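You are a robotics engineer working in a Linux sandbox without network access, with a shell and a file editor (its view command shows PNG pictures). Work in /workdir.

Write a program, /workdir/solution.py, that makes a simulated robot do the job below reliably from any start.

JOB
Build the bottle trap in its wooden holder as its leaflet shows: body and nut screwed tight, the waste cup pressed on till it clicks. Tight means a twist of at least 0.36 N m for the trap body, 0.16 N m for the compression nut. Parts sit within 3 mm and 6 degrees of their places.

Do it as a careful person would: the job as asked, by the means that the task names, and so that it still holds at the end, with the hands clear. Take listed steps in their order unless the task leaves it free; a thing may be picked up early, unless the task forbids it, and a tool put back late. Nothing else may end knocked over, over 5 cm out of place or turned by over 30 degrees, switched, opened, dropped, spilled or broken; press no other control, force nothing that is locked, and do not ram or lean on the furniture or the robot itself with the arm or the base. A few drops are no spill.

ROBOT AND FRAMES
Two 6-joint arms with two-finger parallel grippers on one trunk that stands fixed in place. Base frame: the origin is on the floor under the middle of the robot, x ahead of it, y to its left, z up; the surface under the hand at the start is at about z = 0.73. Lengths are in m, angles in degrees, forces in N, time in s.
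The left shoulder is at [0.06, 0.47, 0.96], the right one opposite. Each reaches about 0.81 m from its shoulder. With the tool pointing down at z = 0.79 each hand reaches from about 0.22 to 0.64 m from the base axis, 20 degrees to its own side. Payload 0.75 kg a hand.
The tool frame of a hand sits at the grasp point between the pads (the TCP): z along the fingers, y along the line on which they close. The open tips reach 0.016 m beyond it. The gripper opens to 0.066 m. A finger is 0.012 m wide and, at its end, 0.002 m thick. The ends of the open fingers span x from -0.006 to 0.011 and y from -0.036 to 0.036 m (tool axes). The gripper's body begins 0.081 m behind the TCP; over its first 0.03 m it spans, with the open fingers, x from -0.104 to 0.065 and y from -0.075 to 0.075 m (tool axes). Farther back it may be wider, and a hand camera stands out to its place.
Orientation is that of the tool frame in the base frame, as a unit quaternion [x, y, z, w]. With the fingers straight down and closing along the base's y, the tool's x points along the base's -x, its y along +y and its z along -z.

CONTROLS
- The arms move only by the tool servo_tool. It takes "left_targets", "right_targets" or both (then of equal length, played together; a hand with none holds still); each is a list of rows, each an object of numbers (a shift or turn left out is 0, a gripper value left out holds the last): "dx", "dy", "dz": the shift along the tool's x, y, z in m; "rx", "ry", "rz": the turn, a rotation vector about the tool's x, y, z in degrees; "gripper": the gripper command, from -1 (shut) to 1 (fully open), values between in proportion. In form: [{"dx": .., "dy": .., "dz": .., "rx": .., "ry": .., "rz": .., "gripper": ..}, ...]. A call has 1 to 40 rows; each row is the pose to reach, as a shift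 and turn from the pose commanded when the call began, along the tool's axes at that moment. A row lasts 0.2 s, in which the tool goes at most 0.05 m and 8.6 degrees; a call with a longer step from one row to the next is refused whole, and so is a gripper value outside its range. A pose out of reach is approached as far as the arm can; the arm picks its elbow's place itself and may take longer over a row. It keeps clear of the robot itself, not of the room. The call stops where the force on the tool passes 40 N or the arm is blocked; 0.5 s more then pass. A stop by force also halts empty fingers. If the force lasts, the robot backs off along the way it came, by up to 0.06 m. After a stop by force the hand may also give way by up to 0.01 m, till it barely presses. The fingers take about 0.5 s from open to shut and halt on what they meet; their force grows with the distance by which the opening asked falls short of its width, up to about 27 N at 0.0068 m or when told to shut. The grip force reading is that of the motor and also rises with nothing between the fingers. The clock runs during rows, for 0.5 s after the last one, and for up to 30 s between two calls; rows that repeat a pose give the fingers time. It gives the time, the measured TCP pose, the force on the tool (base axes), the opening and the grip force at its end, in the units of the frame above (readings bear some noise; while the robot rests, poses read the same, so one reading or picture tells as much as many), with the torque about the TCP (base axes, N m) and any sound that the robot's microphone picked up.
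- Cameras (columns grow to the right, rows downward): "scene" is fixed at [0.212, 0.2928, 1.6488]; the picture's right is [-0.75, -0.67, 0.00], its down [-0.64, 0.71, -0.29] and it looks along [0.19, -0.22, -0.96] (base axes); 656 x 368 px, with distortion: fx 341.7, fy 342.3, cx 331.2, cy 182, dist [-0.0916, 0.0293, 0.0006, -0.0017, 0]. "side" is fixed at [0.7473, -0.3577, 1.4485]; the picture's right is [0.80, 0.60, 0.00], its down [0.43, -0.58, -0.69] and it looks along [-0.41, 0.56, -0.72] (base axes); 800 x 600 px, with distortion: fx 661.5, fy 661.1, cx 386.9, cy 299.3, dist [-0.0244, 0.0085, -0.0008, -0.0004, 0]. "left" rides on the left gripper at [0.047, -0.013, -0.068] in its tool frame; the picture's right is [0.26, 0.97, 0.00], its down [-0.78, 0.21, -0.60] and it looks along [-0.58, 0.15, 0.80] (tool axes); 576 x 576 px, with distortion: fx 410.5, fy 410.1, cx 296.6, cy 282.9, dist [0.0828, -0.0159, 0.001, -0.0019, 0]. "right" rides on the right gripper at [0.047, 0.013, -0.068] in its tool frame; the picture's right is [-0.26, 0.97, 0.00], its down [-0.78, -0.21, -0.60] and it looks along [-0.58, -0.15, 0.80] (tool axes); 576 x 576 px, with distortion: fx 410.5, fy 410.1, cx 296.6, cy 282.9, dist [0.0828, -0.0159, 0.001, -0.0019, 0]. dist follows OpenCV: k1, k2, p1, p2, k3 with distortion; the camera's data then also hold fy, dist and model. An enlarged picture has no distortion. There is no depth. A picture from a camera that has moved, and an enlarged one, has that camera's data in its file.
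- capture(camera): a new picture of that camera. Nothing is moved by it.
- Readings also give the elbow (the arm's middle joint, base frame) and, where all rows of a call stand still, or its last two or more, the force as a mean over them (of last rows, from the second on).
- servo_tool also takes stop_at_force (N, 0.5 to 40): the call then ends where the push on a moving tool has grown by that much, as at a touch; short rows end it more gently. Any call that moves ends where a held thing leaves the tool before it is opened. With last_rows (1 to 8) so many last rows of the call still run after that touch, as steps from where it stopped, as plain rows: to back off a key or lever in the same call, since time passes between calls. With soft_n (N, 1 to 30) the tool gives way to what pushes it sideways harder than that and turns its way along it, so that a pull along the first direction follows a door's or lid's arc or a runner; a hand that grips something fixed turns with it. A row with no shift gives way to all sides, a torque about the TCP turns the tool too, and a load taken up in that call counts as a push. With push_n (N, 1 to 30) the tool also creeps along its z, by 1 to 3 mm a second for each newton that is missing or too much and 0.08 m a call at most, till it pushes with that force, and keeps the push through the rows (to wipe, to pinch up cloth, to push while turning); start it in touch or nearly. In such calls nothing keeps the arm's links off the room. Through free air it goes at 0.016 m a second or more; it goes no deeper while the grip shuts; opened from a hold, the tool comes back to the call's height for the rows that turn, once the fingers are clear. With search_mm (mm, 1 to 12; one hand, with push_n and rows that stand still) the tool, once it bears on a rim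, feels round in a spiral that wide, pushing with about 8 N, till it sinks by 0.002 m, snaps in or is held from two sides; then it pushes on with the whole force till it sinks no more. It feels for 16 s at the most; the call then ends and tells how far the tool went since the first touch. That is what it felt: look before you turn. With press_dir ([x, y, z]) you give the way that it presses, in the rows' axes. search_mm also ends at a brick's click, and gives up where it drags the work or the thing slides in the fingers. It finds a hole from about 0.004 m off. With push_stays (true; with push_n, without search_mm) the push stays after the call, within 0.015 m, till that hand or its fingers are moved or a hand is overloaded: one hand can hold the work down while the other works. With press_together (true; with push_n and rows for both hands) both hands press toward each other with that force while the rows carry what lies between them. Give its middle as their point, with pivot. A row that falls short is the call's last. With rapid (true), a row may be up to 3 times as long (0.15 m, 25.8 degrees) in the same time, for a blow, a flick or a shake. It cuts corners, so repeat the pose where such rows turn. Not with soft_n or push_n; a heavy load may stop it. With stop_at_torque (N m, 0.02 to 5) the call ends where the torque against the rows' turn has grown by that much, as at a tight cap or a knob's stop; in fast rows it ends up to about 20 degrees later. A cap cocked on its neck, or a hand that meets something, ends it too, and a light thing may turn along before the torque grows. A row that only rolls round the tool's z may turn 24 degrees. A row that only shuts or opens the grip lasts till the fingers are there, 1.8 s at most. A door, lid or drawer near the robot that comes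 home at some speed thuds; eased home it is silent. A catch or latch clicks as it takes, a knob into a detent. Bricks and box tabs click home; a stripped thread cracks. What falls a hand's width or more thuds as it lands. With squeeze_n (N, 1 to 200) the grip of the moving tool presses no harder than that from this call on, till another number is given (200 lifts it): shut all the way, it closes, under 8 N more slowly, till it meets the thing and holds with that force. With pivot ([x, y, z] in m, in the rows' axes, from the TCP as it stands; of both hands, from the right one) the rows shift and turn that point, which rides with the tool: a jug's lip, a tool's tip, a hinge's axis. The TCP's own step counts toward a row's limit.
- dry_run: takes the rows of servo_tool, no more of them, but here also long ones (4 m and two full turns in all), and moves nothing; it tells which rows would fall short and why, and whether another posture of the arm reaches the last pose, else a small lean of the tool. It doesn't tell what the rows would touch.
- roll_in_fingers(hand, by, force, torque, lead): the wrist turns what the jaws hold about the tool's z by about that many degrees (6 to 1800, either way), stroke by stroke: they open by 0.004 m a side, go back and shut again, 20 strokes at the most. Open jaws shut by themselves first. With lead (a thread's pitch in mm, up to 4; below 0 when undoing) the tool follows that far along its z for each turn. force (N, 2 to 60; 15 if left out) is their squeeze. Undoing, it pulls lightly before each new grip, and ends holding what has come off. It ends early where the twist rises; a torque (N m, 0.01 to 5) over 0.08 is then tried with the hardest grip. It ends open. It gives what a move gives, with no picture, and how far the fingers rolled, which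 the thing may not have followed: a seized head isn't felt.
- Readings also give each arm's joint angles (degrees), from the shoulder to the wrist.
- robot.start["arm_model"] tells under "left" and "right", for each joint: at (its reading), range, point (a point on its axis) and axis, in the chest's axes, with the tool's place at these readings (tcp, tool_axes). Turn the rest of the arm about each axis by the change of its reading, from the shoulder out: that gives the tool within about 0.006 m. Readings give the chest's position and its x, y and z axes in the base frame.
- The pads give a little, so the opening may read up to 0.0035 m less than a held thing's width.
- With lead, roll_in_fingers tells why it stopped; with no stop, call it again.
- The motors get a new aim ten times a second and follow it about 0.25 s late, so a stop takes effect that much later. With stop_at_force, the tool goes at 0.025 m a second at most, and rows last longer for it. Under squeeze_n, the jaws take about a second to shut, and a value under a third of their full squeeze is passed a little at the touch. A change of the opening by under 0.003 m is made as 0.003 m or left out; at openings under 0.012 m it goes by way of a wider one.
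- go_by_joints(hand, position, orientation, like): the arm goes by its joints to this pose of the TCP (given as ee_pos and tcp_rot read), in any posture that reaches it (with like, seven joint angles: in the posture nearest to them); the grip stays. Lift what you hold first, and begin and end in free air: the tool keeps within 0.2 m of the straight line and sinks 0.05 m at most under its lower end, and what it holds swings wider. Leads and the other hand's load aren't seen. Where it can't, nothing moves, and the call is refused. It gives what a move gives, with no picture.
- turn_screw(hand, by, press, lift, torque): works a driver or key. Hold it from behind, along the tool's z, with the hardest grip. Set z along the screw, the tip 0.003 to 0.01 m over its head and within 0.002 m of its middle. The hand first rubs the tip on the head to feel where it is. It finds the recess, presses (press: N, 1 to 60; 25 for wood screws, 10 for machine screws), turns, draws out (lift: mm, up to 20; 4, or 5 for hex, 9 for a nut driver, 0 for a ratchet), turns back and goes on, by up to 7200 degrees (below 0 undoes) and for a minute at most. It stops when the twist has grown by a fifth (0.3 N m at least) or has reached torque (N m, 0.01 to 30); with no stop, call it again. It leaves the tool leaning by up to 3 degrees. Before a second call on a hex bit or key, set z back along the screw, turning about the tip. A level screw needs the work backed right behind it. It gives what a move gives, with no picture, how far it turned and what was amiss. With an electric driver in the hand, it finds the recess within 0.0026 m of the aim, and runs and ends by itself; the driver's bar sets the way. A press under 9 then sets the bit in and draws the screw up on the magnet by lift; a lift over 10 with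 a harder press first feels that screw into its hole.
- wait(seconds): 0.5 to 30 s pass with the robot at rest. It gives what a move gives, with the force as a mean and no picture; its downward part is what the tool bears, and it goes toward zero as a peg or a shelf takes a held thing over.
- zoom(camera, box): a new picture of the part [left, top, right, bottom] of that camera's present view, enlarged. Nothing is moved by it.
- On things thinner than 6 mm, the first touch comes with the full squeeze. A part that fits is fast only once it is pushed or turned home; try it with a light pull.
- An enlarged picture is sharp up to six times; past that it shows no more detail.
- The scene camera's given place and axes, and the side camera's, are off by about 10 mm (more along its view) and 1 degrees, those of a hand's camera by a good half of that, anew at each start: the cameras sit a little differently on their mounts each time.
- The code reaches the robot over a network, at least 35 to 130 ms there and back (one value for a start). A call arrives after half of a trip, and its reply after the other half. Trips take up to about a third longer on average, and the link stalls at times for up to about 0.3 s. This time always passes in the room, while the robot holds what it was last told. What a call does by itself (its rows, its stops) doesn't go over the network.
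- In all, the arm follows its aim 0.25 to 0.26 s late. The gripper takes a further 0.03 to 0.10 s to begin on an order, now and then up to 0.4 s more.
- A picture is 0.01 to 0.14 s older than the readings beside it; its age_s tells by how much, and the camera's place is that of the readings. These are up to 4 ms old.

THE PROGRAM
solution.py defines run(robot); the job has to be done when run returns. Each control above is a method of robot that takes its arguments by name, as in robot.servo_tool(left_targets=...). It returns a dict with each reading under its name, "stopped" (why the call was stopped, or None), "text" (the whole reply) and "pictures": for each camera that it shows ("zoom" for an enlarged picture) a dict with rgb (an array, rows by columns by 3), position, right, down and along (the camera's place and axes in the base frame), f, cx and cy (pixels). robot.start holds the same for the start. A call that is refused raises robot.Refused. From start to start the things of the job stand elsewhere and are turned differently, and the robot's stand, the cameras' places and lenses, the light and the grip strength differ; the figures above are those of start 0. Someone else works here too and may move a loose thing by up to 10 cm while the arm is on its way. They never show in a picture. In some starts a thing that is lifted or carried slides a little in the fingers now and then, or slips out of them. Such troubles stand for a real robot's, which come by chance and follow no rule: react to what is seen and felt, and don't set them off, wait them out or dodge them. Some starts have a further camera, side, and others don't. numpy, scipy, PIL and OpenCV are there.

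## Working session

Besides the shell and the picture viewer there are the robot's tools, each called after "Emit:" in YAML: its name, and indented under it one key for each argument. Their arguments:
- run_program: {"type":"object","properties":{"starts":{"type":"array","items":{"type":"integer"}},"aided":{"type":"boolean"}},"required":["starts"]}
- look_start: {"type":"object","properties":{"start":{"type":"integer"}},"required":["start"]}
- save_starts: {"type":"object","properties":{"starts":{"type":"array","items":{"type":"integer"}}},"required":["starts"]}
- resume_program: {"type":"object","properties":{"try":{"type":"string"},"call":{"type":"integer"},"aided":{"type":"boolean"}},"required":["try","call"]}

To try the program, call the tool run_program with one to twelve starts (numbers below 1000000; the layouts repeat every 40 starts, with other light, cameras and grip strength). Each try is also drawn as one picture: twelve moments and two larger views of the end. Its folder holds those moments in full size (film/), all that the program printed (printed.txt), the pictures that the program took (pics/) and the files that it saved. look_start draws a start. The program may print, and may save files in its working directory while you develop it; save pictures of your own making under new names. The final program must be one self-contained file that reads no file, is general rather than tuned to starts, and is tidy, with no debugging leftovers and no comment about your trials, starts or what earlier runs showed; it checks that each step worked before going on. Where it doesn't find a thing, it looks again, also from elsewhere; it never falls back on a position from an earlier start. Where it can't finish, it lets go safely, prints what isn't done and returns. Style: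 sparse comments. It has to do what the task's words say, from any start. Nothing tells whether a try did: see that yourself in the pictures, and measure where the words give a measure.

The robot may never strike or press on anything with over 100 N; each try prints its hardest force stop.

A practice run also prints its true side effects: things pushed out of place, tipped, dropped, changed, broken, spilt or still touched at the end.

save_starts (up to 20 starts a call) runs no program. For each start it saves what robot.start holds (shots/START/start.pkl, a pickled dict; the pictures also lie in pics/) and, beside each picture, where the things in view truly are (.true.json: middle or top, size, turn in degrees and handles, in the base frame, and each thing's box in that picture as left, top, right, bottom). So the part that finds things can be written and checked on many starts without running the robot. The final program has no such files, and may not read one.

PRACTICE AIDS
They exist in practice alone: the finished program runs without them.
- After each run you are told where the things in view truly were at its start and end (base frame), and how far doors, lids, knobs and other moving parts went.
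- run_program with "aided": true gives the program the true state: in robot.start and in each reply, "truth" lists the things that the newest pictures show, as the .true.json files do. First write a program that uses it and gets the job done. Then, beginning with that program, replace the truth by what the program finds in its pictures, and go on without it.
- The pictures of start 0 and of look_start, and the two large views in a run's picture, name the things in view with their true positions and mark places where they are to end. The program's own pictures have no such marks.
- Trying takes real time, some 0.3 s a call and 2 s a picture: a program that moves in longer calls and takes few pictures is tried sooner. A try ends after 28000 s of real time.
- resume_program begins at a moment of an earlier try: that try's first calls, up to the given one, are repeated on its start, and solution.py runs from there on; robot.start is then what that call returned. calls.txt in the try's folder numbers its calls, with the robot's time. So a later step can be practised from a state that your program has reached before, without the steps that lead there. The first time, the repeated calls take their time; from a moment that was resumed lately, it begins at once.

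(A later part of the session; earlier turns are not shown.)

```bash
cd /workdir; cat src/p4_survey.py src/p5_plan.py
```

```text
from p3_hand import *


# ------------------------------------------------------------------ survey

CORNER, EXTENT = np.array([0.86, 0.5]), np.array([0.7, 1.0])
PARTS = ('bowl', 'bowl seal', 'body', 'tube', 'tube seal', 'nut', 'cup', 'strainer')
SUPPORTS = ('holder', 'seal rest', 'tube stand')


def lying(height, roll=0, slope=0):
    return shift(z=height * MM) @ spin(1, np.pi / 2 - slope * DEG) @ spin(2, roll * DEG)


# The ways in which a thing may rest on the table, each with the turn after which it looks the same.
RESTS = dict({name: [(np.eye(4), 0)] for name in SHAPES}, **{
    'holder': [(np.eye(4), 180)], 'seal rest': [(np.eye(4), 180)], 'tube stand': [(np.eye(4), 90)],
    'body': [(np.eye(4), 360), (lying(29.5, 77), 360), (lying(29.5, -77), 360)],
    'tube': [(np.eye(4), 0), (lying(16, 0, 3.5), 360)]})


# A circle (radius, height) on each thing, and how much lighter and how much redder than the table it is there.
WHITE, GREY, BLACK = ((0.3, 2), (-0.55, -0.12)), ((-0.35, 0.45), (-0.55, -0.12)), ((-2, -0.1), (-0.55, -0.15))
BLUE, WOOD = ((-0.5, 1), (-2, -0.45)), ((0, 0.6), (-0.05, 0.4))
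SKINS = {'bowl': (22.5, 60, WHITE), 'bowl seal': (27.3, 4, BLACK), 'body': (20, 45, WHITE), 'tube': (14.3, 104, GREY),
         'tube seal': (18.4, 6, BLUE), 'nut': (21, 24, WHITE), 'cup': (28, 39, GREY), 'strainer': (3, 28.8, GREY),
         'tank cap': (8, 18, BLACK), 'drip dish': (34, 16, BLUE), 'bristle head': (20, 28, WOOD),
         'tube stand': (24, 10, WOOD)}


def from_above(views, cell):
    """Joins views from one point into one that looks straight down."""
    def lens(view):
        return np.array([[view.f, 0, view.centre[0]], [0, view.f, view.centre[1]], [0, 0, 1]]) @ view.camera[:3, :3].T

    eye, (rows, columns) = views[0].eye, (EXTENT / cell).astype(int)
    cy, cx = (CORNER - eye[:2]) / cell
    plan = dict(position=eye, right=[0, -1, 0], down=[-1, 0, 0], along=[0, 0, -1], f=(eye[2] - TABLE) / cell,
                cx=cx, cy=cy)
    flat, canvas = View(dict(plan, rgb=np.zeros((1, 1, 3), np.uint8))), np.zeros((rows, columns, 4), np.uint8)
    for view in views:
        rgb = cv2.GaussianBlur(view.rgb, (0, 0), max(0.1, 0.4 * (view.f / flat.f - 1)))
        tile = cv2.warpPerspective(np.dstack([rgb, view.valid]), lens(flat) @ inv(lens(view)), (columns, rows))
        canvas = np.where(tile[..., 3:] > 0, tile, canvas)
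    return View(dict(plan, rgb=canvas[..., :3].copy(), valid=canvas[..., 3].copy()), screens=views[0].screens)


def ballot(view, shape, T, cell):
    """For each place of a thing on the table, the share of its level edges that a view from above shows."""
    eye = apply(inv(T), UP)
    P, D = (np.vstack(column) for column in zip(*(solid.edges(eye, 6 * MM) for solid in shape)))
    keep = np.abs(D @ T[2, :3]) < 0.5
    for solid in shape:
        keep &= ~solid.blocks(P, eye)
    P, D = apply(shift(*CORNER, TABLE) @ T, P[keep]), D[keep] @ T[:3, :3].T * [1, 1, 0]
    size, votes = tuple((EXTENT[::-1] / cell).astype(int)), 0
    for k, (x, y), z in zip(view.directions(P, D), view.pixels(P), P[:, 2]):
        scale = cell * view.f / (view.eye[2] - z)
        votes += cv2.warpAffine(view.ridges[k], np.array([[scale, 0, x], [0, scale, y]]), size,
                                flags=cv2.WARP_INVERSE_MAP | cv2.INTER_NEAREST)
    return votes / len(P)


def loose_spread(T, rise=4 * MM):
    """How unsure the pose of a resting thing is, in its own axes."""
    upward = np.abs(T[2, :3]) > 0.7
    return np.r_[np.where(upward, rise, 6 * MM), np.where(upward, 0.15, 0.004 if upward[2] else 0.08)]


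def merit(view, name, found):
    """How well a match agrees with a view from above, in its edges and in its colour."""
    score = found.score * min(1, found.share / 0.7)
    if name not in SKINS:
        return score
    (radius, z, limits), a = SKINS[name], np.arange(24) * np.pi / 12
    u = view.pixels(apply(found.pose, np.c_[radius * np.cos(a), radius * np.sin(a), 0 * a + z] * MM))
    x, y = np.clip(u, 0, view.size - 1).round().astype(int).T
    tone = np.median(view.tones[y, x], 0) - view.backdrop
    return score * (1 if all(low < value < high for value, (low, high) in zip(tone, limits)) else 0.65)


def candidates(coarse, fine, name, rise=6 * MM, cell=2.5 * MM):
    """Matches of a thing anywhere on the table."""
    for rest, period in RESTS[name]:
        poses = [spin(2, a * DEG) @ shift(*-apply(rest, MIDDLE[name])[:2]) @ rest
                 for a in range(-period // 2, period // 2, 10) or [0]]
        votes = np.array([ballot(coarse, SHAPES[name], T, cell) for T in poses])
        for x, y in peaks(votes.max(0), 4 if period else 10, 6):
            low = np.maximum([y - 4, x - 4], 0)
            near = votes[:, low[0]:y + 5, low[1]:x + 5]
            for k in np.argsort(-near.max((1, 2)))[:1 + len(poses) // 12]:
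                cells = low + np.unravel_index(near[k].argmax(), near[k].shape)
                T = shift(*CORNER - cell * cells, TABLE) @ poses[k]
                yield fit([fine], SHAPES[name], T, loose_spread(T, rise), (8, 4, 3))


def find_leaflet(view):
    """The foot of the leaflet is a long straight step from dark wood to pale card."""
    cell, tones = (view.eye[2] - TABLE) / view.f, view.tones[..., 0] - view.tones[..., 1]
    pale = np.clip((tones - view.backdrop[0] + view.backdrop[1]) / 0.5, 0, 1) * view.valid
    before = cv2.dilate(np.maximum(pale, 1.0 - view.valid), np.ones((12, 1)), anchor=(0, 0))
    foot, half = np.roll(pale, 1, 0) - np.roll(before, -1, 0), int(0.21 / cell)
    best = 0.3, None
    for yaw in np.arange(-15, 15.1, 0.5) * DEG:
        line, across = np.zeros((101, 2 * half + 1), np.float32), np.arange(-half, half + 1)
        line[np.round(50 - across * np.tan(yaw)).astype(int), half + across] = 1 / len(across)
        _, strength, _, (x, y) = cv2.minMaxLoc(cv2.filter2D(foot, -1, line, borderType=cv2.BORDER_CONSTANT))
        if strength > best[0]:
            best = strength, shift(*CORNER - cell * np.array([y, x]), TABLE) @ spin(2, yaw)
    return best[1]


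class World:
    """Where the things are. Its frame is the scene camera's, set right by the holder; the arms are fitted to it."""

    def __init__(self, robot):
        self.robot, self.things, self.fixed = robot, {}, ['holder']
        self.lens = robot.start['pictures']['scene']
        self.camera = View(self.lens).given

    def screens(self, but=None):
        return [(SHAPES[name], self.things[name]) for name in self.fixed[1:] if name != but]

    def overview(self):
        """Enlarged pictures from the scene camera that together cover the table."""
        view = View(self.lens, self.camera)
        middle = self.things.get('holder', np.eye(4))[1, 3]
        x, y = np.mgrid[0.2:0.76:0.02, -0.34 if self.things else -0.46:0.38 if self.things else 0.46:0.02]
        u = np.clip(view.pixels(np.c_[x.ravel(), y.ravel() + middle, 0 * x.ravel() + TABLE]), 0, view.size)
        box = view.size / np.clip((view.eye[2] - TABLE) / view.f / (0.6 * MM), 1, 6)
        columns, rows = (np.linspace(low, high - size, int((high - low) / size / 0.97) + 1)
                         for low, high, size in zip(u.min(0), u.max(0), box))
        return [self.robot.zoom(camera='scene', box=np.r_[a, b, [a, b] + box].tolist())['pictures']['zoom']
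                for a in columns for b in rows if ((u > [a, b]) & (u < [a, b] + box)).all(1).sum() > 3]

    def survey(self):
        pictures = self.overview()
        if 'holder' not in self.things:
            views = [View(picture, self.camera) for picture in pictures]
            fine = from_above(views, 0.6 * MM)
            found = max(candidates(from_above(views, 1.3 * MM), fine, 'holder', 30 * MM),
                        key=lambda found: merit(fine, 'holder', found))
            found = fit([fine], SHAPES['holder'], found.pose, [0.03] * 3 + [0.012, 0.012, 0.05], (6, 4, 3))
            if merit(fine, 'holder', found) < 0.55:
                raise Trouble('the holder is not to be seen')
            place = found.pose[:3, 3] + self.camera[:3, 2] * (TABLE - found.pose[2, 3]) / self.camera[2, 2]
            self.things['holder'] = shift(*place) @ spin(2, heading(found.pose[:3, 0]))
            self.camera = self.things['holder'] @ inv(found.pose) @ self.camera
        return self.take_in([View(picture, self.camera, self.screens()) for picture in pictures])

    def take_in(self, views):
        """Places the loose things that the views show, and returns their names."""
        fine, coarse = from_above(views, 0.6 * MM), from_above(views, 1.3 * MM)
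        if 'leaflet' not in self.things and find_leaflet(coarse) is not None:
            self.things['leaflet'] = find_leaflet(coarse)
        matches, seen = [], {}
        for name in [name for name in SHAPES if name not in self.fixed + ['leaflet']]:
            T = self.things.get(name)
            found = [] if T is None else [fit([fine], SHAPES[name], T, loose_spread(T), (8, 4, 3))]
            if not found or merit(fine, name, found[0]) < 0.66:
                found += candidates(coarse, fine, name)
            matches += [(merit(fine, name, match), name, match.pose) for match in found]
        taken = np.zeros_like(fine.valid)
        for score, name, T in sorted(matches, key=lambda match: -match[0] - 0.3 * (match[1] in PARTS)):
            middle = apply(T, MIDDLE[name])
            x, y = np.clip(fine.pixels(middle), 0, fine.size - 1).astype(int)
            barred = any(self.gap(middle[None], other) < 0 for other in ('leaflet', 'holder') if other in self.things)
            if score > 0.54 and name not in seen and not barred and (name in SUPPORTS or not taken[y, x]):
                seen[name] = T
                if name not in SUPPORTS:
                    cv2.fillConvexPoly(taken, cv2.convexHull(fine.pixels(apply(T, CORNERS[name])).astype(np.int32)), 1)
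        for name in sorted(seen, key=lambda name: name not in SUPPORTS):
            self.things[name] = self.grounded(name, seen[name], fine.eye)
        return set(seen)

    def grounded(self, name, T, eye):
        """Moves a pose along the sight line until the thing rests on the table or on what lies under it."""
        sight = eye - apply(T, MIDDLE[name])
        T = shift(*sight / sight[2] * (TABLE - apply(T, CORNERS[name])[:, 2].min())) @ T
        under = [] if name in SUPPORTS else [other for other in SUPPORTS if other in self.things]
        for _ in range(28):
            if all(self.gap(apply(T, CORNERS[name] * [0.8, 0.8, 1]), other).min() > -0.1 * MM for other in under):
                break
            T = shift(*sight / sight[2] * 0.5 * MM) @ T
        return T

    def gap(self, P, name):
        P = apply(inv(self.things[name]), P)
        return np.min([solid.gap(P) for solid in SHAPES[name][:3]], 0)
from p4_survey import *


# ---------------------------------------------------------------- planning

TURNS = spin(2, np.arange(36) * 10 * DEG)
BACK = 45 * MM


class Hold:
    """A way to hold a part (mm): pads at a height on its axis or aside on its wall, fingers pitched from the axis."""

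    def __init__(self, height, width, pitches, aside=0, frame=np.eye(4)):
        self.width, self.opening = width * MM, min(width * MM + 12 * MM, OPEN)
        self.pitches = np.radians(np.array(pitches))
        rise = 5 * np.abs(np.sin(self.pitches)) * bool(aside)
        poses = [[TURNS @ shift(0, side * aside * MM, (height + up) * MM) @ spin(1, np.pi - pitch)
                  for side in ((1, -1) if aside else (1,))] for pitch, up in zip(self.pitches, rise)]
        self.poses = frame @ np.reshape(poses, (len(pitches), -1, 4, 4)) @ inv(PADS)


def backed(T, distance=BACK):
    """Tool poses drawn back along the fingers, or straight up where the camera is on the lower side."""
    way = unit(np.stack([np.minimum(T[..., 2, 0], 0), 0 * T[..., 2, 1], np.minimum(T[..., 2, 2], -0.4)], -1))
    T = T.copy()
    T[..., :3, 3] += distance * np.einsum('...ij,...j->...i', T[..., :3, :3], way)
    return T


def pitches(least, most):
    return [pitch for pitch in range(-most, most + 1, 10) if abs(pitch) >= least]


# The first hold of each part is the one by which it is fitted; the others serve to set it down elsewhere.
HOLDS = {'bowl': [Hold(51.5, 49, range(20, 71, 10)), Hold(51.5, 49, range(-70, 11, 10))],
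         'bowl seal': [Hold(2.5, 4.3, pitches(0, 30), 27.35)],
         'body': [Hold(73.5, 41.8, pitches(0, 70)), Hold(73.5, 41.8, pitches(80, 90)), Hold(9, 59.2, pitches(90, 160)),
                  Hold(45, 35, pitches(0, 80), frame=OUTLET)],
         'tube': [Hold(94, 32, pitches(0, 70)), Hold(45, 32, pitches(50, 130)), Hold(15, 32, pitches(110, 180))],
         'tube seal': [Hold(2.7, 4.1, pitches(0, 30), 18.45)],
         'nut': [Hold(13, 53.4, pitches(0, 60))],
         'cup': [Hold(33, 60, pitches(0, 60))],
         'strainer': [Hold(23.5, 13.7, pitches(0, 40)), Hold(24.5, 13.7, pitches(50, 70))]}

# Each part's place: the thing it goes onto, and the heights on that thing (mm) at which the part's foot is
# when the two meet, when it comes to rest, and when it is home.
Seat = namedtuple('Seat', 'on mouth rest home')
SEATS = {'bowl': Seat('holder', 24, 8, 8), 'bowl seal': Seat('bowl', 60, 43.8, 43.8), 'body': Seat('bowl', 60, 53, 48),
         'tube': Seat('body', 80, 14.5, 14.5), 'tube seal': Seat('tube', 105, 68.1, 68.1),
         'nut': Seat('tube', 84, 58, 53), 'cup': Seat('tube', 105, 96, 88), 'strainer': Seat('cup', 37, 20, 20)}


def hand_balls(opening, sign):
    """Balls (x, y, z, radius) that stand for a gripper in the tool frame."""
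    balls = []
    for back in (0, 5, 11, 18, 26, 35, 45, 56, 68, 80):
        t, margin = min(back / 68, 1), min(back / 12, 2.5)
        xs, ys = np.linspace(-1.5 - 24 * t, 8.5 + 16 * t, 2 if back < 20 else 3), (6 * t, 2.5 + 0.42 * back)
        balls += [(x, side * (opening / MM / 2 + y), 16.3 - back, margin) for x in xs for y in ys for side in (-1, 1)]
    balls += [(x, y, z, 12) for x in (-31, 24) for y in np.linspace(-69, 69, 9) for z in (-75, -102)]
    balls += [(-3, y, z, 12) for y in (-69, 69) for z in (-75, -102)]
    balls += [(x, -13 * sign, z, 15) for x in (40, 52) for z in (-75, -88)]
    balls += [(x, y, z, 14) for x, z in ((-64, -108), (-88, -103), (-105, -118), (-100, -138)) for y in (-16, 0, 16)]
    return np.array(balls + [(0, 0, z, 46) for z in (-135, -165, -195)]) * MM


class Planner(World):
    """Finds poses and ways in which an arm keeps clear of the things."""

    def gaps(self, hand, q, opening, but=(), load=None):
        """For each posture, how far the arm and its load (name, pose in the tool) stay from each thing."""
        balls = hand_balls(opening, hand.sign)
        if load:
            balls = np.vstack([balls, np.pad(apply(load[1], CORNERS[load[0]][::3]), ((0, 0), (0, 1)))])
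        elbow, wrist, _ = (T[:, None, :3, 3] for T in hand.chain(q))
        forearm = apply(hand.stand(hand.error), wrist + np.linspace(0, 0.6, 5)[:, None] * (elbow - wrist))
        P = np.concatenate([apply(hand.tool_at(q), balls[:, :3]), forearm], 1)
        radius = np.r_[balls[:, 3], [45 * MM] * 5]
        unseen = (np.abs(P[..., 1] - self.things['holder'][1, 3]) > 0.44) | (P[..., 0] < 0.15)
        gaps = {'table': (P[..., 2] - radius - TABLE - 0.11 * unseen).min(1)}
        for name in self.things.keys() - set(but):
            offset = P - apply(self.things[name], MIDDLE[name])
            near = np.einsum('ijk,ijk->ij', offset, offset) < (RADIUS[name] + radius + 40 * MM) ** 2
            each = np.ones(near.shape)
            each[near] = self.gap(P[near], name)
            gaps[name] = (each - radius).min(1)
        return gaps

    def clearance(self, hand, q, opening=OPEN, but=(), load=None):
        return np.min(list(self.gaps(hand, q, opening, but, load).values()), 0)

    def costs(self, hand, tools, opening, but, lift=0.0):
        """How awkward each tool pose is, also when drawn back or lifted; inf if it is impossible."""
        shape, tools = tools.shape[:-2], tools.reshape(-1, 4, 4)
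        stages = [tools, backed(tools, BACK / 2), backed(tools)] + [shift(z=lift) @ tools] * (lift > 0)
        q = hand.joints_for(np.array(stages))
        able = hand.reaches(q).all(0) & (np.ptp(q, axis=0).max(1) < 50 * DEG)
        stretch, wrist = (q[..., 2].min(0) - hand.bend) / DEG, q[..., 4].min(0) / DEG
        cost = (np.maximum(40 - stretch, 0) / 18) ** 2 + (np.maximum(42 - wrist, 0) / 16) ** 2
        cost += (q[0, :, 3] / (110 * DEG)) ** 2 + (q[0, :, 5] / (160 * DEG)) ** 8 + np.exp(q[0, :, 1] / DEG / 2 - 33.5)
        for stage in q:
            if able.any():
                for name, gap in self.gaps(hand, stage[able], opening, but).items():
                    least, ample = (0.2 * MM, 4 * MM) if name in ('table', 'seal rest') else (2 * MM, 12 * MM)
                    cost[able] += np.where(gap < least, np.inf, 3 * (np.maximum(ample - gap, 0) / (10 * MM)) ** 2)
                able &= np.isfinite(cost)
        return np.where(able, cost, np.inf).reshape(shape)

    def seat(self, name, height):
        """The upright pose of a part at a height (mm) on the thing that it goes onto."""
        below = self.things[SEATS[name].on]
        return shift(*apply(below, height * MM * UP)) @ spin(2, heading(below[:3, 0]))

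    def seat_costs(self, hand, name, grasps):
        seat = SEATS[name]
        height = seat.mouth if 'seal' in name else seat.rest
        return self.costs(hand, self.seat(name, height) @ grasps, HOLDS[name][0].opening, (name, seat.on),
                          (seat.mouth - height + 25) * MM)

    def fitting_costs(self, name):
        """For each hand and pitch, how awkward it is to bring a part to its seat."""
        hold = HOLDS[name][0]
        tables = [self.seat_costs(hand, name, hold.poses).reshape(len(hold.pitches), -1, 36) for hand in self.hands]
        rank = 5 if name == 'bowl' else 1
        return [np.repeat(np.sort(table)[..., rank], 36, 1) + (hold.pitches[:, None] / (45 * DEG)) ** 2
                for table in tables]

    def best_grasp(self, name, T, hold, onward):
        """The cheapest (cost, hand, hold, grasp) for a part at T, given each hand's costs of going on from there."""
        options = []
        for hand, later in zip(self.hands, onward):
            cost = later + np.zeros(hold.poses.shape[:2])
            able = np.isfinite(cost) & ((T @ hold.poses)[..., 2, 2] < -0.3)
            cost[~able] = np.inf
            if able.any():
                cost[able] += self.costs(hand, T @ hold.poses[able], hold.opening, [name], BACK)
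            options.append((cost.min(), hand, hold, hold.poses.reshape(-1, 4, 4)[cost.argmin()]))
        return min(options, key=lambda option: option[0])

    def direct_grasp(self, name):
        return self.best_grasp(name, self.things[name], HOLDS[name][0], self.fitting_costs(name))

    def any_grasp(self, name):
        T = self.things[name]
        return min((self.best_grasp(name, T, hold, [2 + 2 * (T @ hold.poses)[..., 2, 2]] * 2) for hold in HOLDS[name]),
                   key=lambda option: option[0])

    @contextmanager
    def foreseeing(self, name, toward):
        """Builds the stack in thought until it is a part's turn, with the outlet toward a point."""
        things = dict(self.things)
        for part in PARTS[:PARTS.index(name)]:
            if part not in self.fixed:
                T = self.seat(part, SEATS[part].home)
                self.things[part] = shift(*T[:3, 3]) @ spin(2, heading(toward - T[:3, 3]))
        try:
            yield
        finally:
            self.things = things

    def in_the_way(self, name):
        """Whether a part lies so near the holder that the growing stack would hit it or wall it in."""
        T = self.things[name]
        if norm((apply(T, MIDDLE[name]) - self.things['holder'][:3, 3])[:2]) > 0.15:
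            return False
        with self.foreseeing(name, apply(T, MIDDLE[name])):
            P = apply(T, CORNERS[name])
            P = np.vstack([P, (P + np.roll(P, 16, 0)) / 2])
            hit = any(self.gap(P, part).min() < 12 * MM for part in PARTS[:PARTS.index(name)] if part not in self.fixed)
            later = self.any_grasp(name)[0]
        return hit or later > self.any_grasp(name)[0] + 3

    def free_spots(self, name, count=5):
        centre = self.things['holder'][:3, 3]
        x, y = np.mgrid[0.3:0.62:0.015, -0.24:0.241:0.015]
        P = np.c_[x.ravel(), y.ravel() + centre[1], 0 * x.ravel() + TABLE]
        room = np.min([self.gap(P + z * UP, other) for other in self.things if other != name
                       for z in (5 * MM, 25 * MM, 60 * MM)] + [norm(P - centre, axis=1) - 70 * MM], 0)
        for _ in range(count):
            k = room.argmax()
            if room[k] > RADIUS[name] + 5 * MM:
                yield P[k], room[k] - RADIUS[name]
            room[norm(P - P[k], axis=1) < 60 * MM] = 0

    def station(self, hand, name, grasp, opening):
        """The best place on the table for a held part, and one from which it can be fitted if there is such."""
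        options = []
        for spot, room in self.free_spots(name):
            for rest, period in RESTS[name]:
                flat = abs(rest[2, 2]) < 0.7
                rest = shift(*-apply(rest, MIDDLE[name])[:2]) @ rest
                rolls = TURNS[::18] if flat and name != 'body' else TURNS[:1]
                places = (shift(*spot) @ TURNS[::3, None] @ rest @ rolls).reshape(-1, 4, 4)
                cost = self.costs(hand, places @ grasp, opening, [name], BACK) + max(0.0, 2 - room / (20 * MM))
                options += [(cost[k], places[k]) for k in np.argsort(cost)[:8 if flat else 1] if cost[k] < np.inf]
        if not options:
            raise Trouble('there is no place to set the %s down' % name)

        def total(option):
            with self.foreseeing(name, option[1][:3, 3]):
                return option[0] + min(self.best_grasp(name, option[1], HOLDS[name][0], onward)[0], 50)

        with self.foreseeing(name, hand.shoulder):
            onward = self.fitting_costs(name)
        return min(options, key=total)[1]

    def stroke(self, name, hold, span, allowed=True):
        """The best (hand, tool poses) for turning a part of the stack clockwise by up to span steps of 10 degrees."""
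        best = np.inf, None, None
        for hand in self.hands:
            tools = shift(*self.things[name][:3, 3]) @ spin(2, heading(self.things[name][:3, 0])) @ hold.poses
            cost, q = self.costs(hand, tools, hold.opening, [name]), hand.joints_for(tools)
            cost += np.where(allowed, 0, np.inf) + (hold.pitches[:, None] / (25 * DEG)) ** 2
            smooth = np.abs(q - np.roll(q, 1, 1)).max(2) < 30 * DEG
            total = cost
            for steps in range(1, span + 1):
                total = total + np.where(np.roll(smooth, steps - 1, 1), np.roll(cost, steps, 1), np.inf)
                pitch, turn = np.unravel_index(total.argmin(), total.shape)
                worth = total.min() / (steps + 1) + 1.2 * span / steps
                if worth < best[0]:
                    best = worth, hand, tools[pitch, turn - np.arange(steps + 1)]
        if best[1] is None:
            raise Trouble('no hand can turn the %s' % name)
        return best[1:]

    def route(self, hand, goal, opening):
        """Joint poses that lead to a goal over the things; None if there is no clear way."""
        def raised(q, height):
            q = hand.joints_for(shift(z=height) @ hand.tool_at(q)) if height else q
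            low = np.maximum(hand.limits[:, 0] + DEG, [-9, -9, hand.bend + 12 * DEG, -9, 8 * DEG, -9])
            return np.clip(q, low, hand.limits[:, 1] - DEG)

        best, but = (8 * MM, None), hand.load[:1] if hand.load else ()
        heights = (0, 0.04, 0.08, 0.13, 0.2)
        for first, last in sorted(((a, b) for a in heights for b in heights), key=sum):
            corners = [hand.q, raised(hand.q, first), raised(goal, last), goal]
            corners = [hand.q] + [b for a, b in zip(corners, corners[1:]) if np.abs(b - a).max() > 0.1 * DEG]
            fine = np.vstack([hand.q] + [np.linspace(a, b, int(np.abs(b - a).max() / (2.5 * DEG)) + 3)
                                         for a, b in zip(corners, corners[1:])])
            gap = self.clearance(hand, fine, opening, but, hand.load)
            ends = [gap[k] + 0.08 * np.abs(fine - fine[k]).max(1) for k in (0, -1)]
            lack = (np.minimum(np.minimum(*ends), 30 * MM) - gap).max()
            if lack < best[0]:
                best = lack, np.vstack([hand.sweep(a, b) for a, b in zip(corners, corners[1:])] + [goal])
            if lack < 1 * MM:
                break
        return best[1]

    def vantages(self, hand, point, distances, leans, clear=40 * MM, count=1200):
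        """Postures from which a hand's camera has a point in view."""
        draw = np.random.default_rng(0).uniform
        R = pointing(draw(-np.pi, np.pi, count), draw(*leans, count), draw(-np.pi, np.pi, count))
        sight = unit((R @ hand.camera)[:, :3, 2] + 0.35 * R[:, :3, 2])
        R[:, :3, 3] = point - sight * draw(*distances, count)[:, None] - (R @ hand.camera)[:, :3, 3]
        q = hand.joints_for(R)
        q = q[hand.reaches(q, 10 * DEG) & (q[:, 4] > 25 * DEG) & (sight[:, 2] < -0.6)]
        return q[self.clearance(hand, q) > clear] if len(q) else q
```

```bash
cd /workdir; cat src/p6_job.py; cat dev/tr.py; cat m.py
```

```text
from p5_plan import *


# ---------------------------------------------------------------- handling

def spread_of(name, place, lean, turn=0.1):
    return [place * MM] * 3 + [lean * DEG] * 2 + [turn if name == 'body' else 1e-4]


class Handler(Planner):
    """Looks at parts, picks them up and puts them down."""

    def __init__(self, robot):
        super().__init__(robot)
        self.hands = [Hand(robot, side) for side in ('left', 'right')]
        self.berths = {hand: hand.joints_for(shift(0.2, 0.66 * hand.sign, 1.05) @ pointing(55 * DEG * hand.sign, 0, 0))
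                       for hand in self.hands}

    def go(self, hand, goal, grip=None):
        if goal is not self.berths[hand]:
            self.park(but=hand)
        path = self.route(hand, goal, max(hand.width, grip or 0))
        if path is None:
            raise Trouble('no clear way for the %s arm' % hand.side)
        hand.trim = np.zeros(6)
        hand.follow(path, grip=grip)

    def park(self, but=None):
        for hand, berth in self.berths.items():
            if hand is not but and np.abs(hand.q - berth).max() > 5 * DEG:
                self.go(hand, berth)

    def calibrate(self, hand):
        """Learns an arm's errors from views of the holder in many postures."""
        holder, shape, spread = self.things['holder'], SHAPES['holder'], [0.01] * 3 + [0.04] * 3
        middle, shots = apply(holder, 16 * MM * UP), []
        choice = self.vantages(hand, middle, (0.24, 0.3), (0, 25 * DEG), 80 * MM)
        q = choice[np.abs(choice - hand.q).sum(1).argmin()]
        tried = []
        while len(shots) < 9:
            if len(tried) > 15:
                raise Trouble('the %s camera does not find the holder' % hand.side)
            self.go(hand, q)
            hand.relax()
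            view = hand.look(screens=self.around('holder', holder))
            found = fit([view], shape, search(view, shape, holder, spread, 0.02 if shots else 0.06).pose, spread)
            if found.score > 0.6:
                shots.append((hand.q, view))
                hand.sight(hand.q, view, found, holder)
                hand.calibrate(loose=True)
            tried.append(q)
            if len(shots) > 2:
                choice = self.vantages(hand, middle, (0.16, 0.26), (0, 65 * DEG), 45 * MM)
            q = choice[np.min([norm((choice - old) * [2, 2, 1.5, 1, 1.5, 0.6], axis=1) for old in tried], 0).argmax()]
        hand.sightings = []
        for q, view in shots:
            expected = view.camera @ inv(hand.tool_at(q) @ hand.camera) @ holder
            hand.sight(q, view, fit([view], shape, expected, spread, (5, 3)), holder)
        hand.find_mount([view for _, view in shots])
        hand.calibrate()

    def around(self, name, T):
        return [(SHAPES[other], place) for other, place in self.things.items()
                if other not in (name, 'leaflet') and norm(place[:3, 3] - T[:3, 3]) < 0.16]

    def see(self, hand, name, starts, spread, span, screens=None):
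        """Fits a part in a new picture of a hand's camera, from the first of some guesses that matches well."""
        middles = np.array([apply(T, MIDDLE[name]) for T in starts])
        view = hand.look(middles.mean(0), RADIUS[name] + span + norm(np.ptp(middles, axis=0)) / 2,
                         self.around(name, starts[0]) if screens is None else screens)
        best = None
        for T in starts:
            found = fit([view], SHAPES[name], search(view, SHAPES[name], T, spread, span).pose, spread, (4, 3))
            best = found if best is None or found.score > best.score else best
            if best.score > 0.78:
                break
        if best.score < 0.5 or best.count < 25:
            raise Trouble('the %s is not where it was' % name)
        return best.pose, view

    def check_load(self, hand):
        """Measures how a part sits in the fingers."""
        name, place = hand.load
        hand.relax()
        pivots = [PADS @ spin(1, angle * DEG) @ inv(PADS) for angle in (0, 8, -8, 18, -18, 30, -30)]
        T, view = self.see(hand, name, [hand.tool @ pivot @ place for pivot in pivots], spread_of(name, 2, 3), 5 * MM, [])
        if name == 'bowl':
            view.screens.append((SHAPES[name][:1], T))
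            turned = max((fit([view], SHAPES[name][1:], T @ spin(2, angle * DEG), [0.2 * MM] * 3 + [1e-3, 1e-3, 0.1],
                              (4, 3)) for angle in range(-30, 30, 6)), key=lambda found: found.score)
            T = T @ spin(2, heading((inv(T) @ turned.pose)[:3, 0]))
        hand.load = name, inv(hand.tool) @ T

    def pick(self, name, hand, hold, grasp):
        T = self.things[name]
        self.go(hand, hand.joints_for(backed(T @ grasp)), OPEN)
        for distance, span in ((15 * MM, 12 * MM), (0, 3 * MM)):
            hand.relax()
            T = self.things[name] = self.spot(hand, name, span)
            hand.line(backed(T @ grasp, max(distance, 10 * MM)), grip=hold.opening)
        hand.settle(backed(T @ grasp, 10 * MM), within=(MM, MM, 3 * MM))
        hand.line(backed(T @ grasp, 2 * MM), 4 * MM)
        hand.settle(T @ grasp, within=(0.8 * MM, 0.8 * MM, MM), tries=5)
        hand.relax()
        hand.grip(0)
        if abs(hand.width - hold.width + 1.5 * MM) > min(4 * MM, hold.width / 2):
            raise Trouble('the fingers missed the %s' % name)
        hand.load = name, inv(hand.tool) @ T
        hand.line(shift(z=BACK) @ hand.tool, 8 * MM)
        self.check_load(hand)

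    def spot(self, hand, name, span):
        """Where a resting part is, seen from close by."""
        T = self.things[name]
        spread = loose_spread(T, 2 * MM)
        spread[3:5] = np.maximum(spread[3:5], 0.02)
        spread[5] = spread[5] if name == 'body' else 1e-4
        return self.see(hand, name, [T], spread, span)[0]

    def release(self, hand, opening):
        name, place = hand.load
        self.things[name], hand.load = hand.tool @ place, None
        hand.relax()
        hand.grip(opening, 2)
        hand.line(backed(hand.tool), 8 * MM)

    def set_down(self, hand):
        name, place = hand.load
        if name != 'body':
            place = place @ spin(2, heading(inv(place)[:3, 1]) - np.pi / 2)
        opening = min(hand.width + 14 * MM, OPEN)
        T = self.station(hand, name, inv(place), opening) @ inv(place)
        self.go(hand, hand.joints_for(shift(z=25 * MM) @ T))
        hand.line(shift(z=6 * MM) @ T, 6 * MM)
        hand.lower(T, PADS[:3, 3])
        self.release(hand, opening)

    def move_aside(self, name):
        cost, *choice = self.any_grasp(name)
        if cost == np.inf:
            raise Trouble('no hand can take the %s' % name)
        self.pick(name, *choice)
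        self.set_down(choice[0])


# --------------------------------------------------------------------- job

class Builder(Handler):
    """Builds the trap part by part."""

    def prepare(self):
        for hand, berth in self.berths.items():
            hand.travel(berth)
        self.survey()
        for hand in self.hands:
            self.calibrate(hand)

    def carry(self, name):
        """Takes a part from where it rests and sets it on the stack."""
        for _ in range(3):
            self.park()
            self.survey()
            crowding = [part for part in PARTS[PARTS.index(name) + 1:] if part in self.things and self.in_the_way(part)]
            cost, hand, hold, grasp = self.direct_grasp(name)
            if cost < 14 and not crowding:
                break
            for part in crowding or [name]:
                self.move_aside(part)
        self.pick(name, hand, hold, grasp)
        self.insert(hand)
        self.release(hand, hold.opening)

    def insert(self, hand):
        name, place = hand.load
        seat = SEATS[name]
        turns = TURNS[::6] if name == 'bowl' else TURNS
        cost = self.seat_costs(hand, name, turns @ inv(place))
        if cost.min() == np.inf:
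            raise Trouble('the %s sits badly in the fingers' % name)

        def tool(height):
            T = self.seat(name, height) @ turns[cost.argmin()] @ inv(hand.load[1])
            return T, apply(hand.load[1], 21 * MM * UP * (name == 'nut'))

        self.go(hand, hand.joints_for(tool(seat.mouth + 25)[0]))
        for attempt in range(5):
            self.check_load(hand)
            hand.line(tool(seat.mouth + 6)[0], 6 * MM)
            hand.settle(*tool(seat.mouth + 5))
            if 'seal' in name:
                hand.lower(*tool(seat.mouth + 0.5), step=1.5 * MM)
                if norm(hand.miss(*tool(seat.mouth))[:2]) < 0.8 * MM or attempt == 4:
                    return
            elif hand.lower(*tool(seat.mouth - 4), patience=9, feel=0.6 * MM) < 1.5 * MM:
                hand.lower(*tool(min(seat.rest + 5, seat.mouth - 4)), step=5 * MM, patience=6, feel=0.6 * MM)
                if hand.lower(*tool(seat.rest)) < 3 * MM:
                    return
            hand.line(tool(seat.mouth + 15)[0], 6 * MM)
        raise Trouble('the %s does not go in' % name)

    def inspect(self, hand, name):
        """Measures a part on the stack; returns its height (mm) on the thing that it goes onto."""
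        seat = SEATS[name]
        starts = [self.things[name]] + [self.seat(name, height) for height in np.arange(seat.home, seat.mouth + 4, 4)
                                        if name != 'body']
        hand.relax()
        T = self.things[name] = self.see(hand, name, starts, spread_of(name, 2, 4, 0.3), 3 * MM)[0]
        return apply(inv(self.things[seat.on]), T[:3, 3])[2] / MM
"""Development tracing: logs and annotated pictures."""
import sys,time,pickle,inspect as _i; sys.path[:0]=['/workdir/dev','/workdir/src','/workdir']
import numpy as np, cv2
np.set_printoptions(precision=1,suppress=True,linewidth=170)
LOG=[None]; CNT=[0]; T0=time.process_time()
def log(*a):
    if LOG[0] is None: LOG[0]=open('log.txt','w')
    print(*a,file=LOG[0],flush=True)
def install(M):
    MM,DEG,inv=M.MM,M.DEG,M.inv
    def f6(T): d=M.untwist(T); return np.r_[d[:3]*1e3,d[3:]/DEG]
    def draw(v,shape,T,tag):
        k=1.25; im=cv2.resize(v.rgb[...,::-1],None,fx=k,fy=k,interpolation=cv2.INTER_CUBIC)
        for x,y in (v.pixels(v.outline(shape,T)[0])+0.5)*k-0.5: cv2.circle(im,(int(x*16),int(y*16)),14,(0,255,0),-1,cv2.LINE_AA,4)
        CNT[0]+=1; cv2.imwrite('d%03d_%s.jpg'%(CNT[0],tag.replace(' ','_')),im); return CNT[0]
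    depth=[0]
    def wrap(cls,name,after=None,before=None):
        if not hasattr(cls,name): return
        f=getattr(cls,name)
        def g(s,*a,**k):
            if before: before(s,*a,**k)
            try: r=f(s,*a,**k)
            except M.Trouble as e:
                if not getattr(e,'told',0): log('   !! %s: %s'%(name,e)); e.told=1
                raise
            if after: after(r,s,*a,**k)
            return r
        setattr(cls,name,g)
    fits=[]; fit0=M.fit
    def fit(views,shape,T,spread,reaches=(12,5,3),prior=None):
        r=fit0(views,shape,T,spread,reaches,prior); fits.append((views[0],shape,r)); del fits[:-60]; return r
    for m in list(sys.modules.values()):
        if getattr(m,'fit',None) is fit0: m.fit=fit
    B=M.Builder; see0=B.see
    def see(s,hand,name,starts,*a,**k):
        fits.clear(); caller=_i.stack()[1].function
        try: r=see0(s,hand,name,starts,*a,**k)
        except M.Trouble as e:
            v,sh,f=max(fits,key=lambda x:x[2].score); log('  see FAIL',caller,name,'%.2f %d'%(f.score,f.count),'#%d'%draw(v,sh,f.pose,'fail_'+name)); raise
        f=[x[2] for x in fits if x[2].pose is r[0]]; f=f[0] if f else fits[-1][2]
        log('  see',caller,name,'d',f6(inv(starts[0])@r[0]),'at',r[0][:3,3]*1e3,'lean %.1f'%(M.lean_of(r[0])/DEG),'%.2f %d'%(f.score,f.count),'#%d'%draw(r[1],M.SHAPES[name],r[0],caller+'_'+name)); return r
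    B.see=see
    now=lambda s:'t=%.0f c=%d'%(max(h.reply['time_s'] for h in s.hands),getattr(s.robot,'calls',0))
    def desc(T): return 'lean %.0f'%(180-M.lean_of(T)/DEG)
    wrap(B,'pick',before=lambda s,n,h,hold,g:log('pick',n,h.side,'w %.0f'%(hold.width*1e3),desc(s.things[n]@g),h.joints_for(s.things[n]@g)/DEG,now(s)))
    wrap(B,'check_load',after=lambda r,s,h,*a,**k:log('   load w %.1f'%(h.width*1e3),h.load[1][:3,3]*1e3,'yaw %.1f'%(M.heading((h.tool@h.load[1])[:3,0])/DEG)))
    wrap(B,'insert',before=lambda s,h:log('insert',h.load[0],now(s)))
    wrap(B,'set_down',before=lambda s,h:log('set down',h.load[0],now(s)))
    wrap(B,'inspect',after=lambda r,s,h,n,*a,**k:log('  inspect',n,np.array(r),now(s)))
    wrap(B,'stroke',after=lambda r,s,n,*a,**k:log('  stroke',n,r[0].side,len(r[1])*10-10,desc(r[1][0]),r[0].joints_for(r[1][0])/DEG))
    wrap(B,'survey',after=lambda r,s:log('survey missing',set(M.PARTS)-set(r)-set(s.fixed),now(s)))
    def cal(r,s,h):
        res=np.array([f6(inv(p)@h.tool_at(q)@h.camera@inv(sn)@p) for q,sn,p,w in h.sightings])
        log('calibrated',h.side,'rms',np.round(np.sqrt((res**2).mean(0))*10),'/10 off',h.error[:6]/DEG,'stand',h.error[9:12]*1e3,'%.1f'%(h.error[14]/DEG),'cam',h.error[15:18]*1e3,now(s))
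    wrap(B,'calibrate',after=cal)
    H=M.Hand; steps=[]
    wrap(H,'find_mount',after=lambda r,h,v:log('  mount %.2f'%r))
    def steer(r,h,T,p,*a,**k): steps.append(apply_(h,p))
    apply_=lambda h,p:M.apply(h.tool,p)
    wrap(H,'steer',after=steer)
    def path(kind):
        def f(r,h,T,point=M.PADS[:3,3],*a,**k):
            log('   ',kind,' '.join('(%.1f %.1f %.1f)'%tuple((x-M.apply(T,point))*1e3) for x in (steps or [apply_(h,point)]))); steps.clear()
        return f
    wrap(H,'settle',after=path('settle')); wrap(H,'lower',after=path('lower'))
    wrap(H,'grip',after=lambda r,h,w,*a,**k:log('    grip %.1f -> %.1f %.0fN'%(w*1e3,h.width*1e3,h.reply[h.side+'_gripper_force'])))
    known=('stopped','text','time_s','pictures','truth','chest position','chest axes')
    def read(r,h,reply):
        extra={k:v for k,v in reply.items() if k not in known and not k.startswith(('left_','right_')) and 'joints allow' not in k}
        if extra or reply['stopped']: log('    reply',reply['stopped'],extra)
    wrap(M.Arm,'read',after=read)
class Counted:
    def __init__(s,r): s.r=r; s.calls=0
    def __getattr__(s,k):
        f=getattr(s.r,k)
        if k in('start','Refused'): return f
        def g(**a): s.calls+=1; return f(**a)
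        return g
def ck(name,b):
    r=b.robot; b.robot=None
    for h in b.hands: h.robot=None
    pickle.dump(b,open(name+'.pkl','wb')); b.robot=r
    for h in b.hands: h.robot=r
    log('checkpoint',name,'call',r.calls)
def load(path,robot):
    b=pickle.load(open(path,'rb')); b.robot=robot
    for h in b.hands: h.robot=robot
    return b
import sys,glob,cv2
from util import mont
run=glob.glob(f'runs/{sys.argv[1]}*')[0]; fs=sorted(glob.glob(run+'/d*.jpg'))
sel=eval(sys.argv[2]) if len(sys.argv)>2 else range(len(fs))
S=int(sys.argv[3]) if len(sys.argv)>3 else 450
ims=[];lab=[]
for i in sel:
    im=cv2.imread(fs[i]); k=S/max(im.shape[:2]); ims.append(cv2.resize(im,None,fx=k,fy=k,interpolation=cv2.INTER_AREA)); lab.append(fs[i].split('/')[-1][:-4])
mont(ims,min(len(ims),1400//S),'v/a.png',labels=lab)
```

```bash
cd /workdir; ls; ls runs | tail -50; ls runs/037_start1 | head -80; cat runs/037_start1/log.txt | cut -c1-220; ls v | head -50
```

```text
__pycache__
dev
m.py
pics
rect.py
runs
shots
solution.py
src
start0
summ.py
t.py
t10.py
t11.py
t12.py
t13.py
t14.py
t15.py
t2.py
t2b.py
t3.py
t4.py
t5.py
t6.py
t7.py
t8.py
t9.py
util.py
v
009_start0
010_start0
011_start0
012_start0
013_start0
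014_start0
015_start0
016_start0
017_start0
018_start0
019_start0
019_start1
019_start2
020_start0
021_start0
022_start0
023_start0
024_start0
025_start0
026_start0
027_start0
028_start0
029_start0
030_start0
031_start0
032_start0
033_start0
033_start1
033_start2
033_start3
033_start4
033_start5
033_start6
033_start7
033_start8
033_start9
034_start0
034_start11
034_start4
035_start0
036_start0
036_start1
036_start2
036_start3
037_start1
038_start1
039_start1
040_start1
041_start1
042_start1
body.pkl
bowl seal.pkl
bowl.pkl
cal.pkl
calls.txt
d001_spot_bowl.jpg
d002_spot_bowl.jpg
d003_check_load_bowl.jpg
d004_check_load_bowl.jpg
d005_inspect_bowl.jpg
d006_spot_bowl_seal.jpg
d007_spot_bowl_seal.jpg
d008_check_load_bowl_seal.jpg
d009_check_load_bowl_seal.jpg
d010_check_load_bowl_seal.jpg
d011_check_load_bowl_seal.jpg
d012_inspect_bowl_seal.jpg
d013_spot_body.jpg
d014_spot_body.jpg
d015_check_load_body.jpg
d016_check_load_body.jpg
d017_inspect_body.jpg
film
film.png
log.txt
pics
printed.txt
solution.py
    reply None {'arm_model': {'left': {'at': [60.57, 18.49, 0.01, 61.92, -0.02, 100.46, 60.54], 'range': [[-175.0, 175.0], [-104.0, 70.0], [0.0, 0.0], [2.0, 178.0], [-175.0, 175.0], [-105.0, 126.0], [-175.0, 175.0]], 'po
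    reply None {'arm_model': {'left': {'at': [60.57, 18.49, 0.01, 61.92, -0.02, 100.46, 60.54], 'range': [[-175.0, 175.0], [-104.0, 70.0], [0.0, 0.0], [2.0, 178.0], [-175.0, 175.0], [-105.0, 126.0], [-175.0, 175.0]], 'po
survey missing set() t=11 c=16
  mount 0.96
calibrated left rms [ 9.  9. 18.  3.  9.  1.] /10 off [ 0.1  0.4 -0.5 -3.3  2.4  2. ] stand [ 28.5 -18.3   2.7] -0.9 cam [-0.4 -0.6 -0.4] t=99 c=46
  mount 0.86
calibrated right rms [1. 2. 2. 1. 1. 0.] /10 off [ 0.  -0.1  0.8 -0.8 -0.9  0.1] stand [ 23.7 -16.2   2.3] -0.2 cam [-0.3 -0.3 -0.3] t=193 c=78
checkpoint cal call 78
survey missing set() t=200 c=87
pick bowl right w 49 lean 30 [-37.   57.6  52.2   8.6  41.2 -15.3] t=200 c=87
  see spot bowl d [-0.1 -0.3  0.6 -0.4  0.1  0. ] at [ 630.1 -100.9  730.7] lean 0.3 0.77 390 #1
  see spot bowl d [-0.1  0.2  0.   0.2  0.2  0. ] at [ 630.  -100.7  730.7] lean 0.3 0.68 756 #2
    settle (0.4 0.6 1.8)
    settle (1.3 -0.0 1.5) (0.8 0.3 0.1) (-1.3 -1.2 -1.4) (2.1 1.8 3.5) (-0.2 1.1 -0.7)
    grip 0.0 -> 47.2 33N
  see check_load bowl d [0.3 1.3 1.4 0.2 0.1 0. ] at [ 629.5 -100.3  773.4] lean 0.6 0.67 605 #3
   load w 47.2 [26.8 -0.  57.5] yaw 19.1
insert bowl t=226 c=105
  see check_load bowl d [ 0.   0.1 -0.1  0.1 -0.   0. ] at [506.4 -75.9 778.1] lean 0.2 0.68 607 #4
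   load w 47.2 [26.9  0.1 57.5] yaw 1.4
    settle (0.6 0.4 -0.1) (-0.1 -1.9 -1.0) (0.9 1.0 1.9) (-0.8 0.7 -0.4) (-0.8 1.2 -0.0) (0.5 -0.8 -0.0) (0.4 -1.4 -0.0) (0.1 0.0 0.0)
    lower (-0.9 -0.8 4.3) (1.2 1.4 3.2) (-0.4 0.0 1.4) (-0.5 0.1 -0.5)
    lower (-0.6 0.3 0.9) (-0.7 0.0 -1.4)
    lower (-0.6 0.2 1.3) (1.0 0.2 0.8) (1.0 0.2 0.9) (1.1 0.3 0.6)
    grip 61.0 -> 61.1 0N
  see inspect bowl d [-0.8 -0.4  0.1 -0.2  0.5  0. ] at [508.  -75.3 738.7] lean 0.3 0.76 425 #5
  inspect bowl 8.73135999429675 t=262 c=132
checkpoint bowl call 132
survey missing set() t=270 c=141
pick bowl seal right w 4 lean 0 [-61.   50.5  68.1   0.5  61.7  39.2] t=270 c=141
  see spot bowl seal d [ 0.5  0.8  1.1  0.1  0.1 -0. ] at [370.3 -20.5 745.1] lean 0.1 0.81 697 #6
  see spot bowl seal d [ 0.1  0.   0.2 -0.   0.  -0. ] at [370.4 -20.5 745.4] lean 0.1 0.77 483 #7
    settle (0.5 0.6 1.6)
    settle (-1.2 -0.7 0.6) (0.8 0.3 0.6) (0.1 -1.4 -2.3) (0.1 1.5 1.9) (0.9 -0.3 1.2)
    grip 0.0 -> 4.0 33N
  see check_load bowl seal d [ 0.7 -0.3  0.9  0.1 -1.7 -0. ] at [372.  -20.4 792.6] lean 1.7 0.79 366 #8
   load w 4.0 [  3.2 -27.1  17.4] yaw 0.0
insert bowl seal t=296 c=159
  see check_load bowl seal d [-0.   0.  -0.2 -0.1  0.3 -0. ] at [508.5 -75.3 824.1] lean 0.2 0.85 365 #9
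   load w 4.0 [  3.2 -27.1  17.7] yaw 40.4
    settle (-0.5 -1.3 -1.3) (0.5 0.4 1.0) (-0.1 1.1 1.6) (0.1 -0.4 0.1)
    lower (0.6 -0.8 4.9) (-0.0 -1.6 -0.0)
  see check_load bowl seal d [-0.  -0.  -0.2 -0.1  0.4  0. ] at [508.4 -74.1 813.3] lean 0.2 0.83 366 #10
   load w 4.0 [  3.2 -27.1  17.8] yaw 40.6
    settle (-0.2 -0.1 -0.5)
    lower (1.2 1.8 3.3) (1.0 -0.0 2.1) (0.3 0.4 2.1) (-0.1 -0.4 0.1) (-0.4 -0.6 0.5) (-0.7 -1.3 -4.2)
  see check_load bowl seal d [ 0.4  0.3 -0.4 -0.4 -2.7  0. ] at [507.8 -73.  814.8] lean 2.8 0.58 368 #11
   load w 4.0 [  3.  -27.5  18.2] yaw 40.4
    settle (0.9 1.2 0.9) (-2.2 -3.3 -5.5) (-0.3 0.2 1.4) (-0.5 0.3 -0.4) (-0.1 0.5 0.5)
    lower (1.1 -0.2 5.5) (-0.3 -0.9 1.0) (1.0 0.7 0.9) (-0.2 0.6 -0.4)
    grip 16.3 -> 15.8 0N
  see inspect bowl seal d [  0.2   0.2  -9.   10.   -8.2 -39.8] at [508.  -74.2 789.8] lean 12.5 0.73 528 #12
  inspect bowl seal 51.055130244593514 t=346 c=198
checkpoint bowl seal call 198
survey missing set() t=355 c=207
pick body left w 42 lean 42 [  16.3   61.    54.8   50.8   55.1 -117.7] t=355 c=207
  see spot body d [ 0.2  0.3 -0.8  1.5 -0.3  3.4] at [617.8  73.3 759.6] lean 90.7 0.64 427 #13
  see spot body d [ 0.  -0.1 -0.3 -0.   0.  -0.7] at [617.7  73.1 759.5] lean 90.7 0.61 560 #14
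    settle (0.0 0.2 -0.0)
    settle (-0.1 1.3 -2.5) (0.8 -0.9 3.5) (-0.3 -0.3 -1.1) (0.5 -0.0 1.3) (-0.0 1.2 -2.3)
    grip 0.0 -> 40.6 33N
  see check_load body d [-0.7  0.2  0.1 -0.1  0.4 -0.1] at [618.1  73.2 803.7] lean 90.5 0.66 313 #15
   load w 40.6 [-54.2   0.5  62.2] yaw 166.8
insert body t=382 c=225
  see check_load body d [ 0.1  0.2  0.4  0.1 -0.  -0.1] at [506.5 -75.2 821.2] lean 0.4 0.69 312 #16
   load w 40.6 [-54.    0.4  61.8] yaw 79.9
    settle (-0.2 0.8 -2.5) (-0.1 -0.0 -1.7) (-0.4 2.1 -0.1) (-0.7 0.1 -0.9) (-0.0 -0.1 -0.3)
    lower (0.7 -1.1 6.4) (0.1 1.0 3.2) (1.0 0.4 1.0) (1.0 -1.3 1.3) (0.0 -0.1 -0.4)
    lower (0.0 -0.1 -0.4)
    lower (-1.0 1.1 -1.5)
    grip 53.8 -> 53.5 0N
  see inspect body d [-0.9 -0.6  0.3  0.2  0.1  0.3] at [507.5 -75.  790.5] lean 0.5 0.60 581 #17
  inspect body 51.78650613097968 t=412 c=245
checkpoint body call 245
D.pkl
L0.pkl
Ts.pkl
Ts2.pkl
a.png
b.png
c.png
ck_a.pkl
ck_b.pkl
ck_c.pkl
ck_d.pkl
ck_e.pkl
ck_f.pkl
ck_g.pkl
ck_h.pkl
ck_i.pkl
ck_j.pkl
ck_k.pkl
d.png
fric.pkl
sc0.png
sc12.png
sc18.png
sc6.png
summ.txt
things0.pkl
things1.pkl
things2.pkl
things3.pkl
things4.pkl
things5.pkl
things6.pkl
things7.pkl
things8.pkl
things9.pkl
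vox.npy
```

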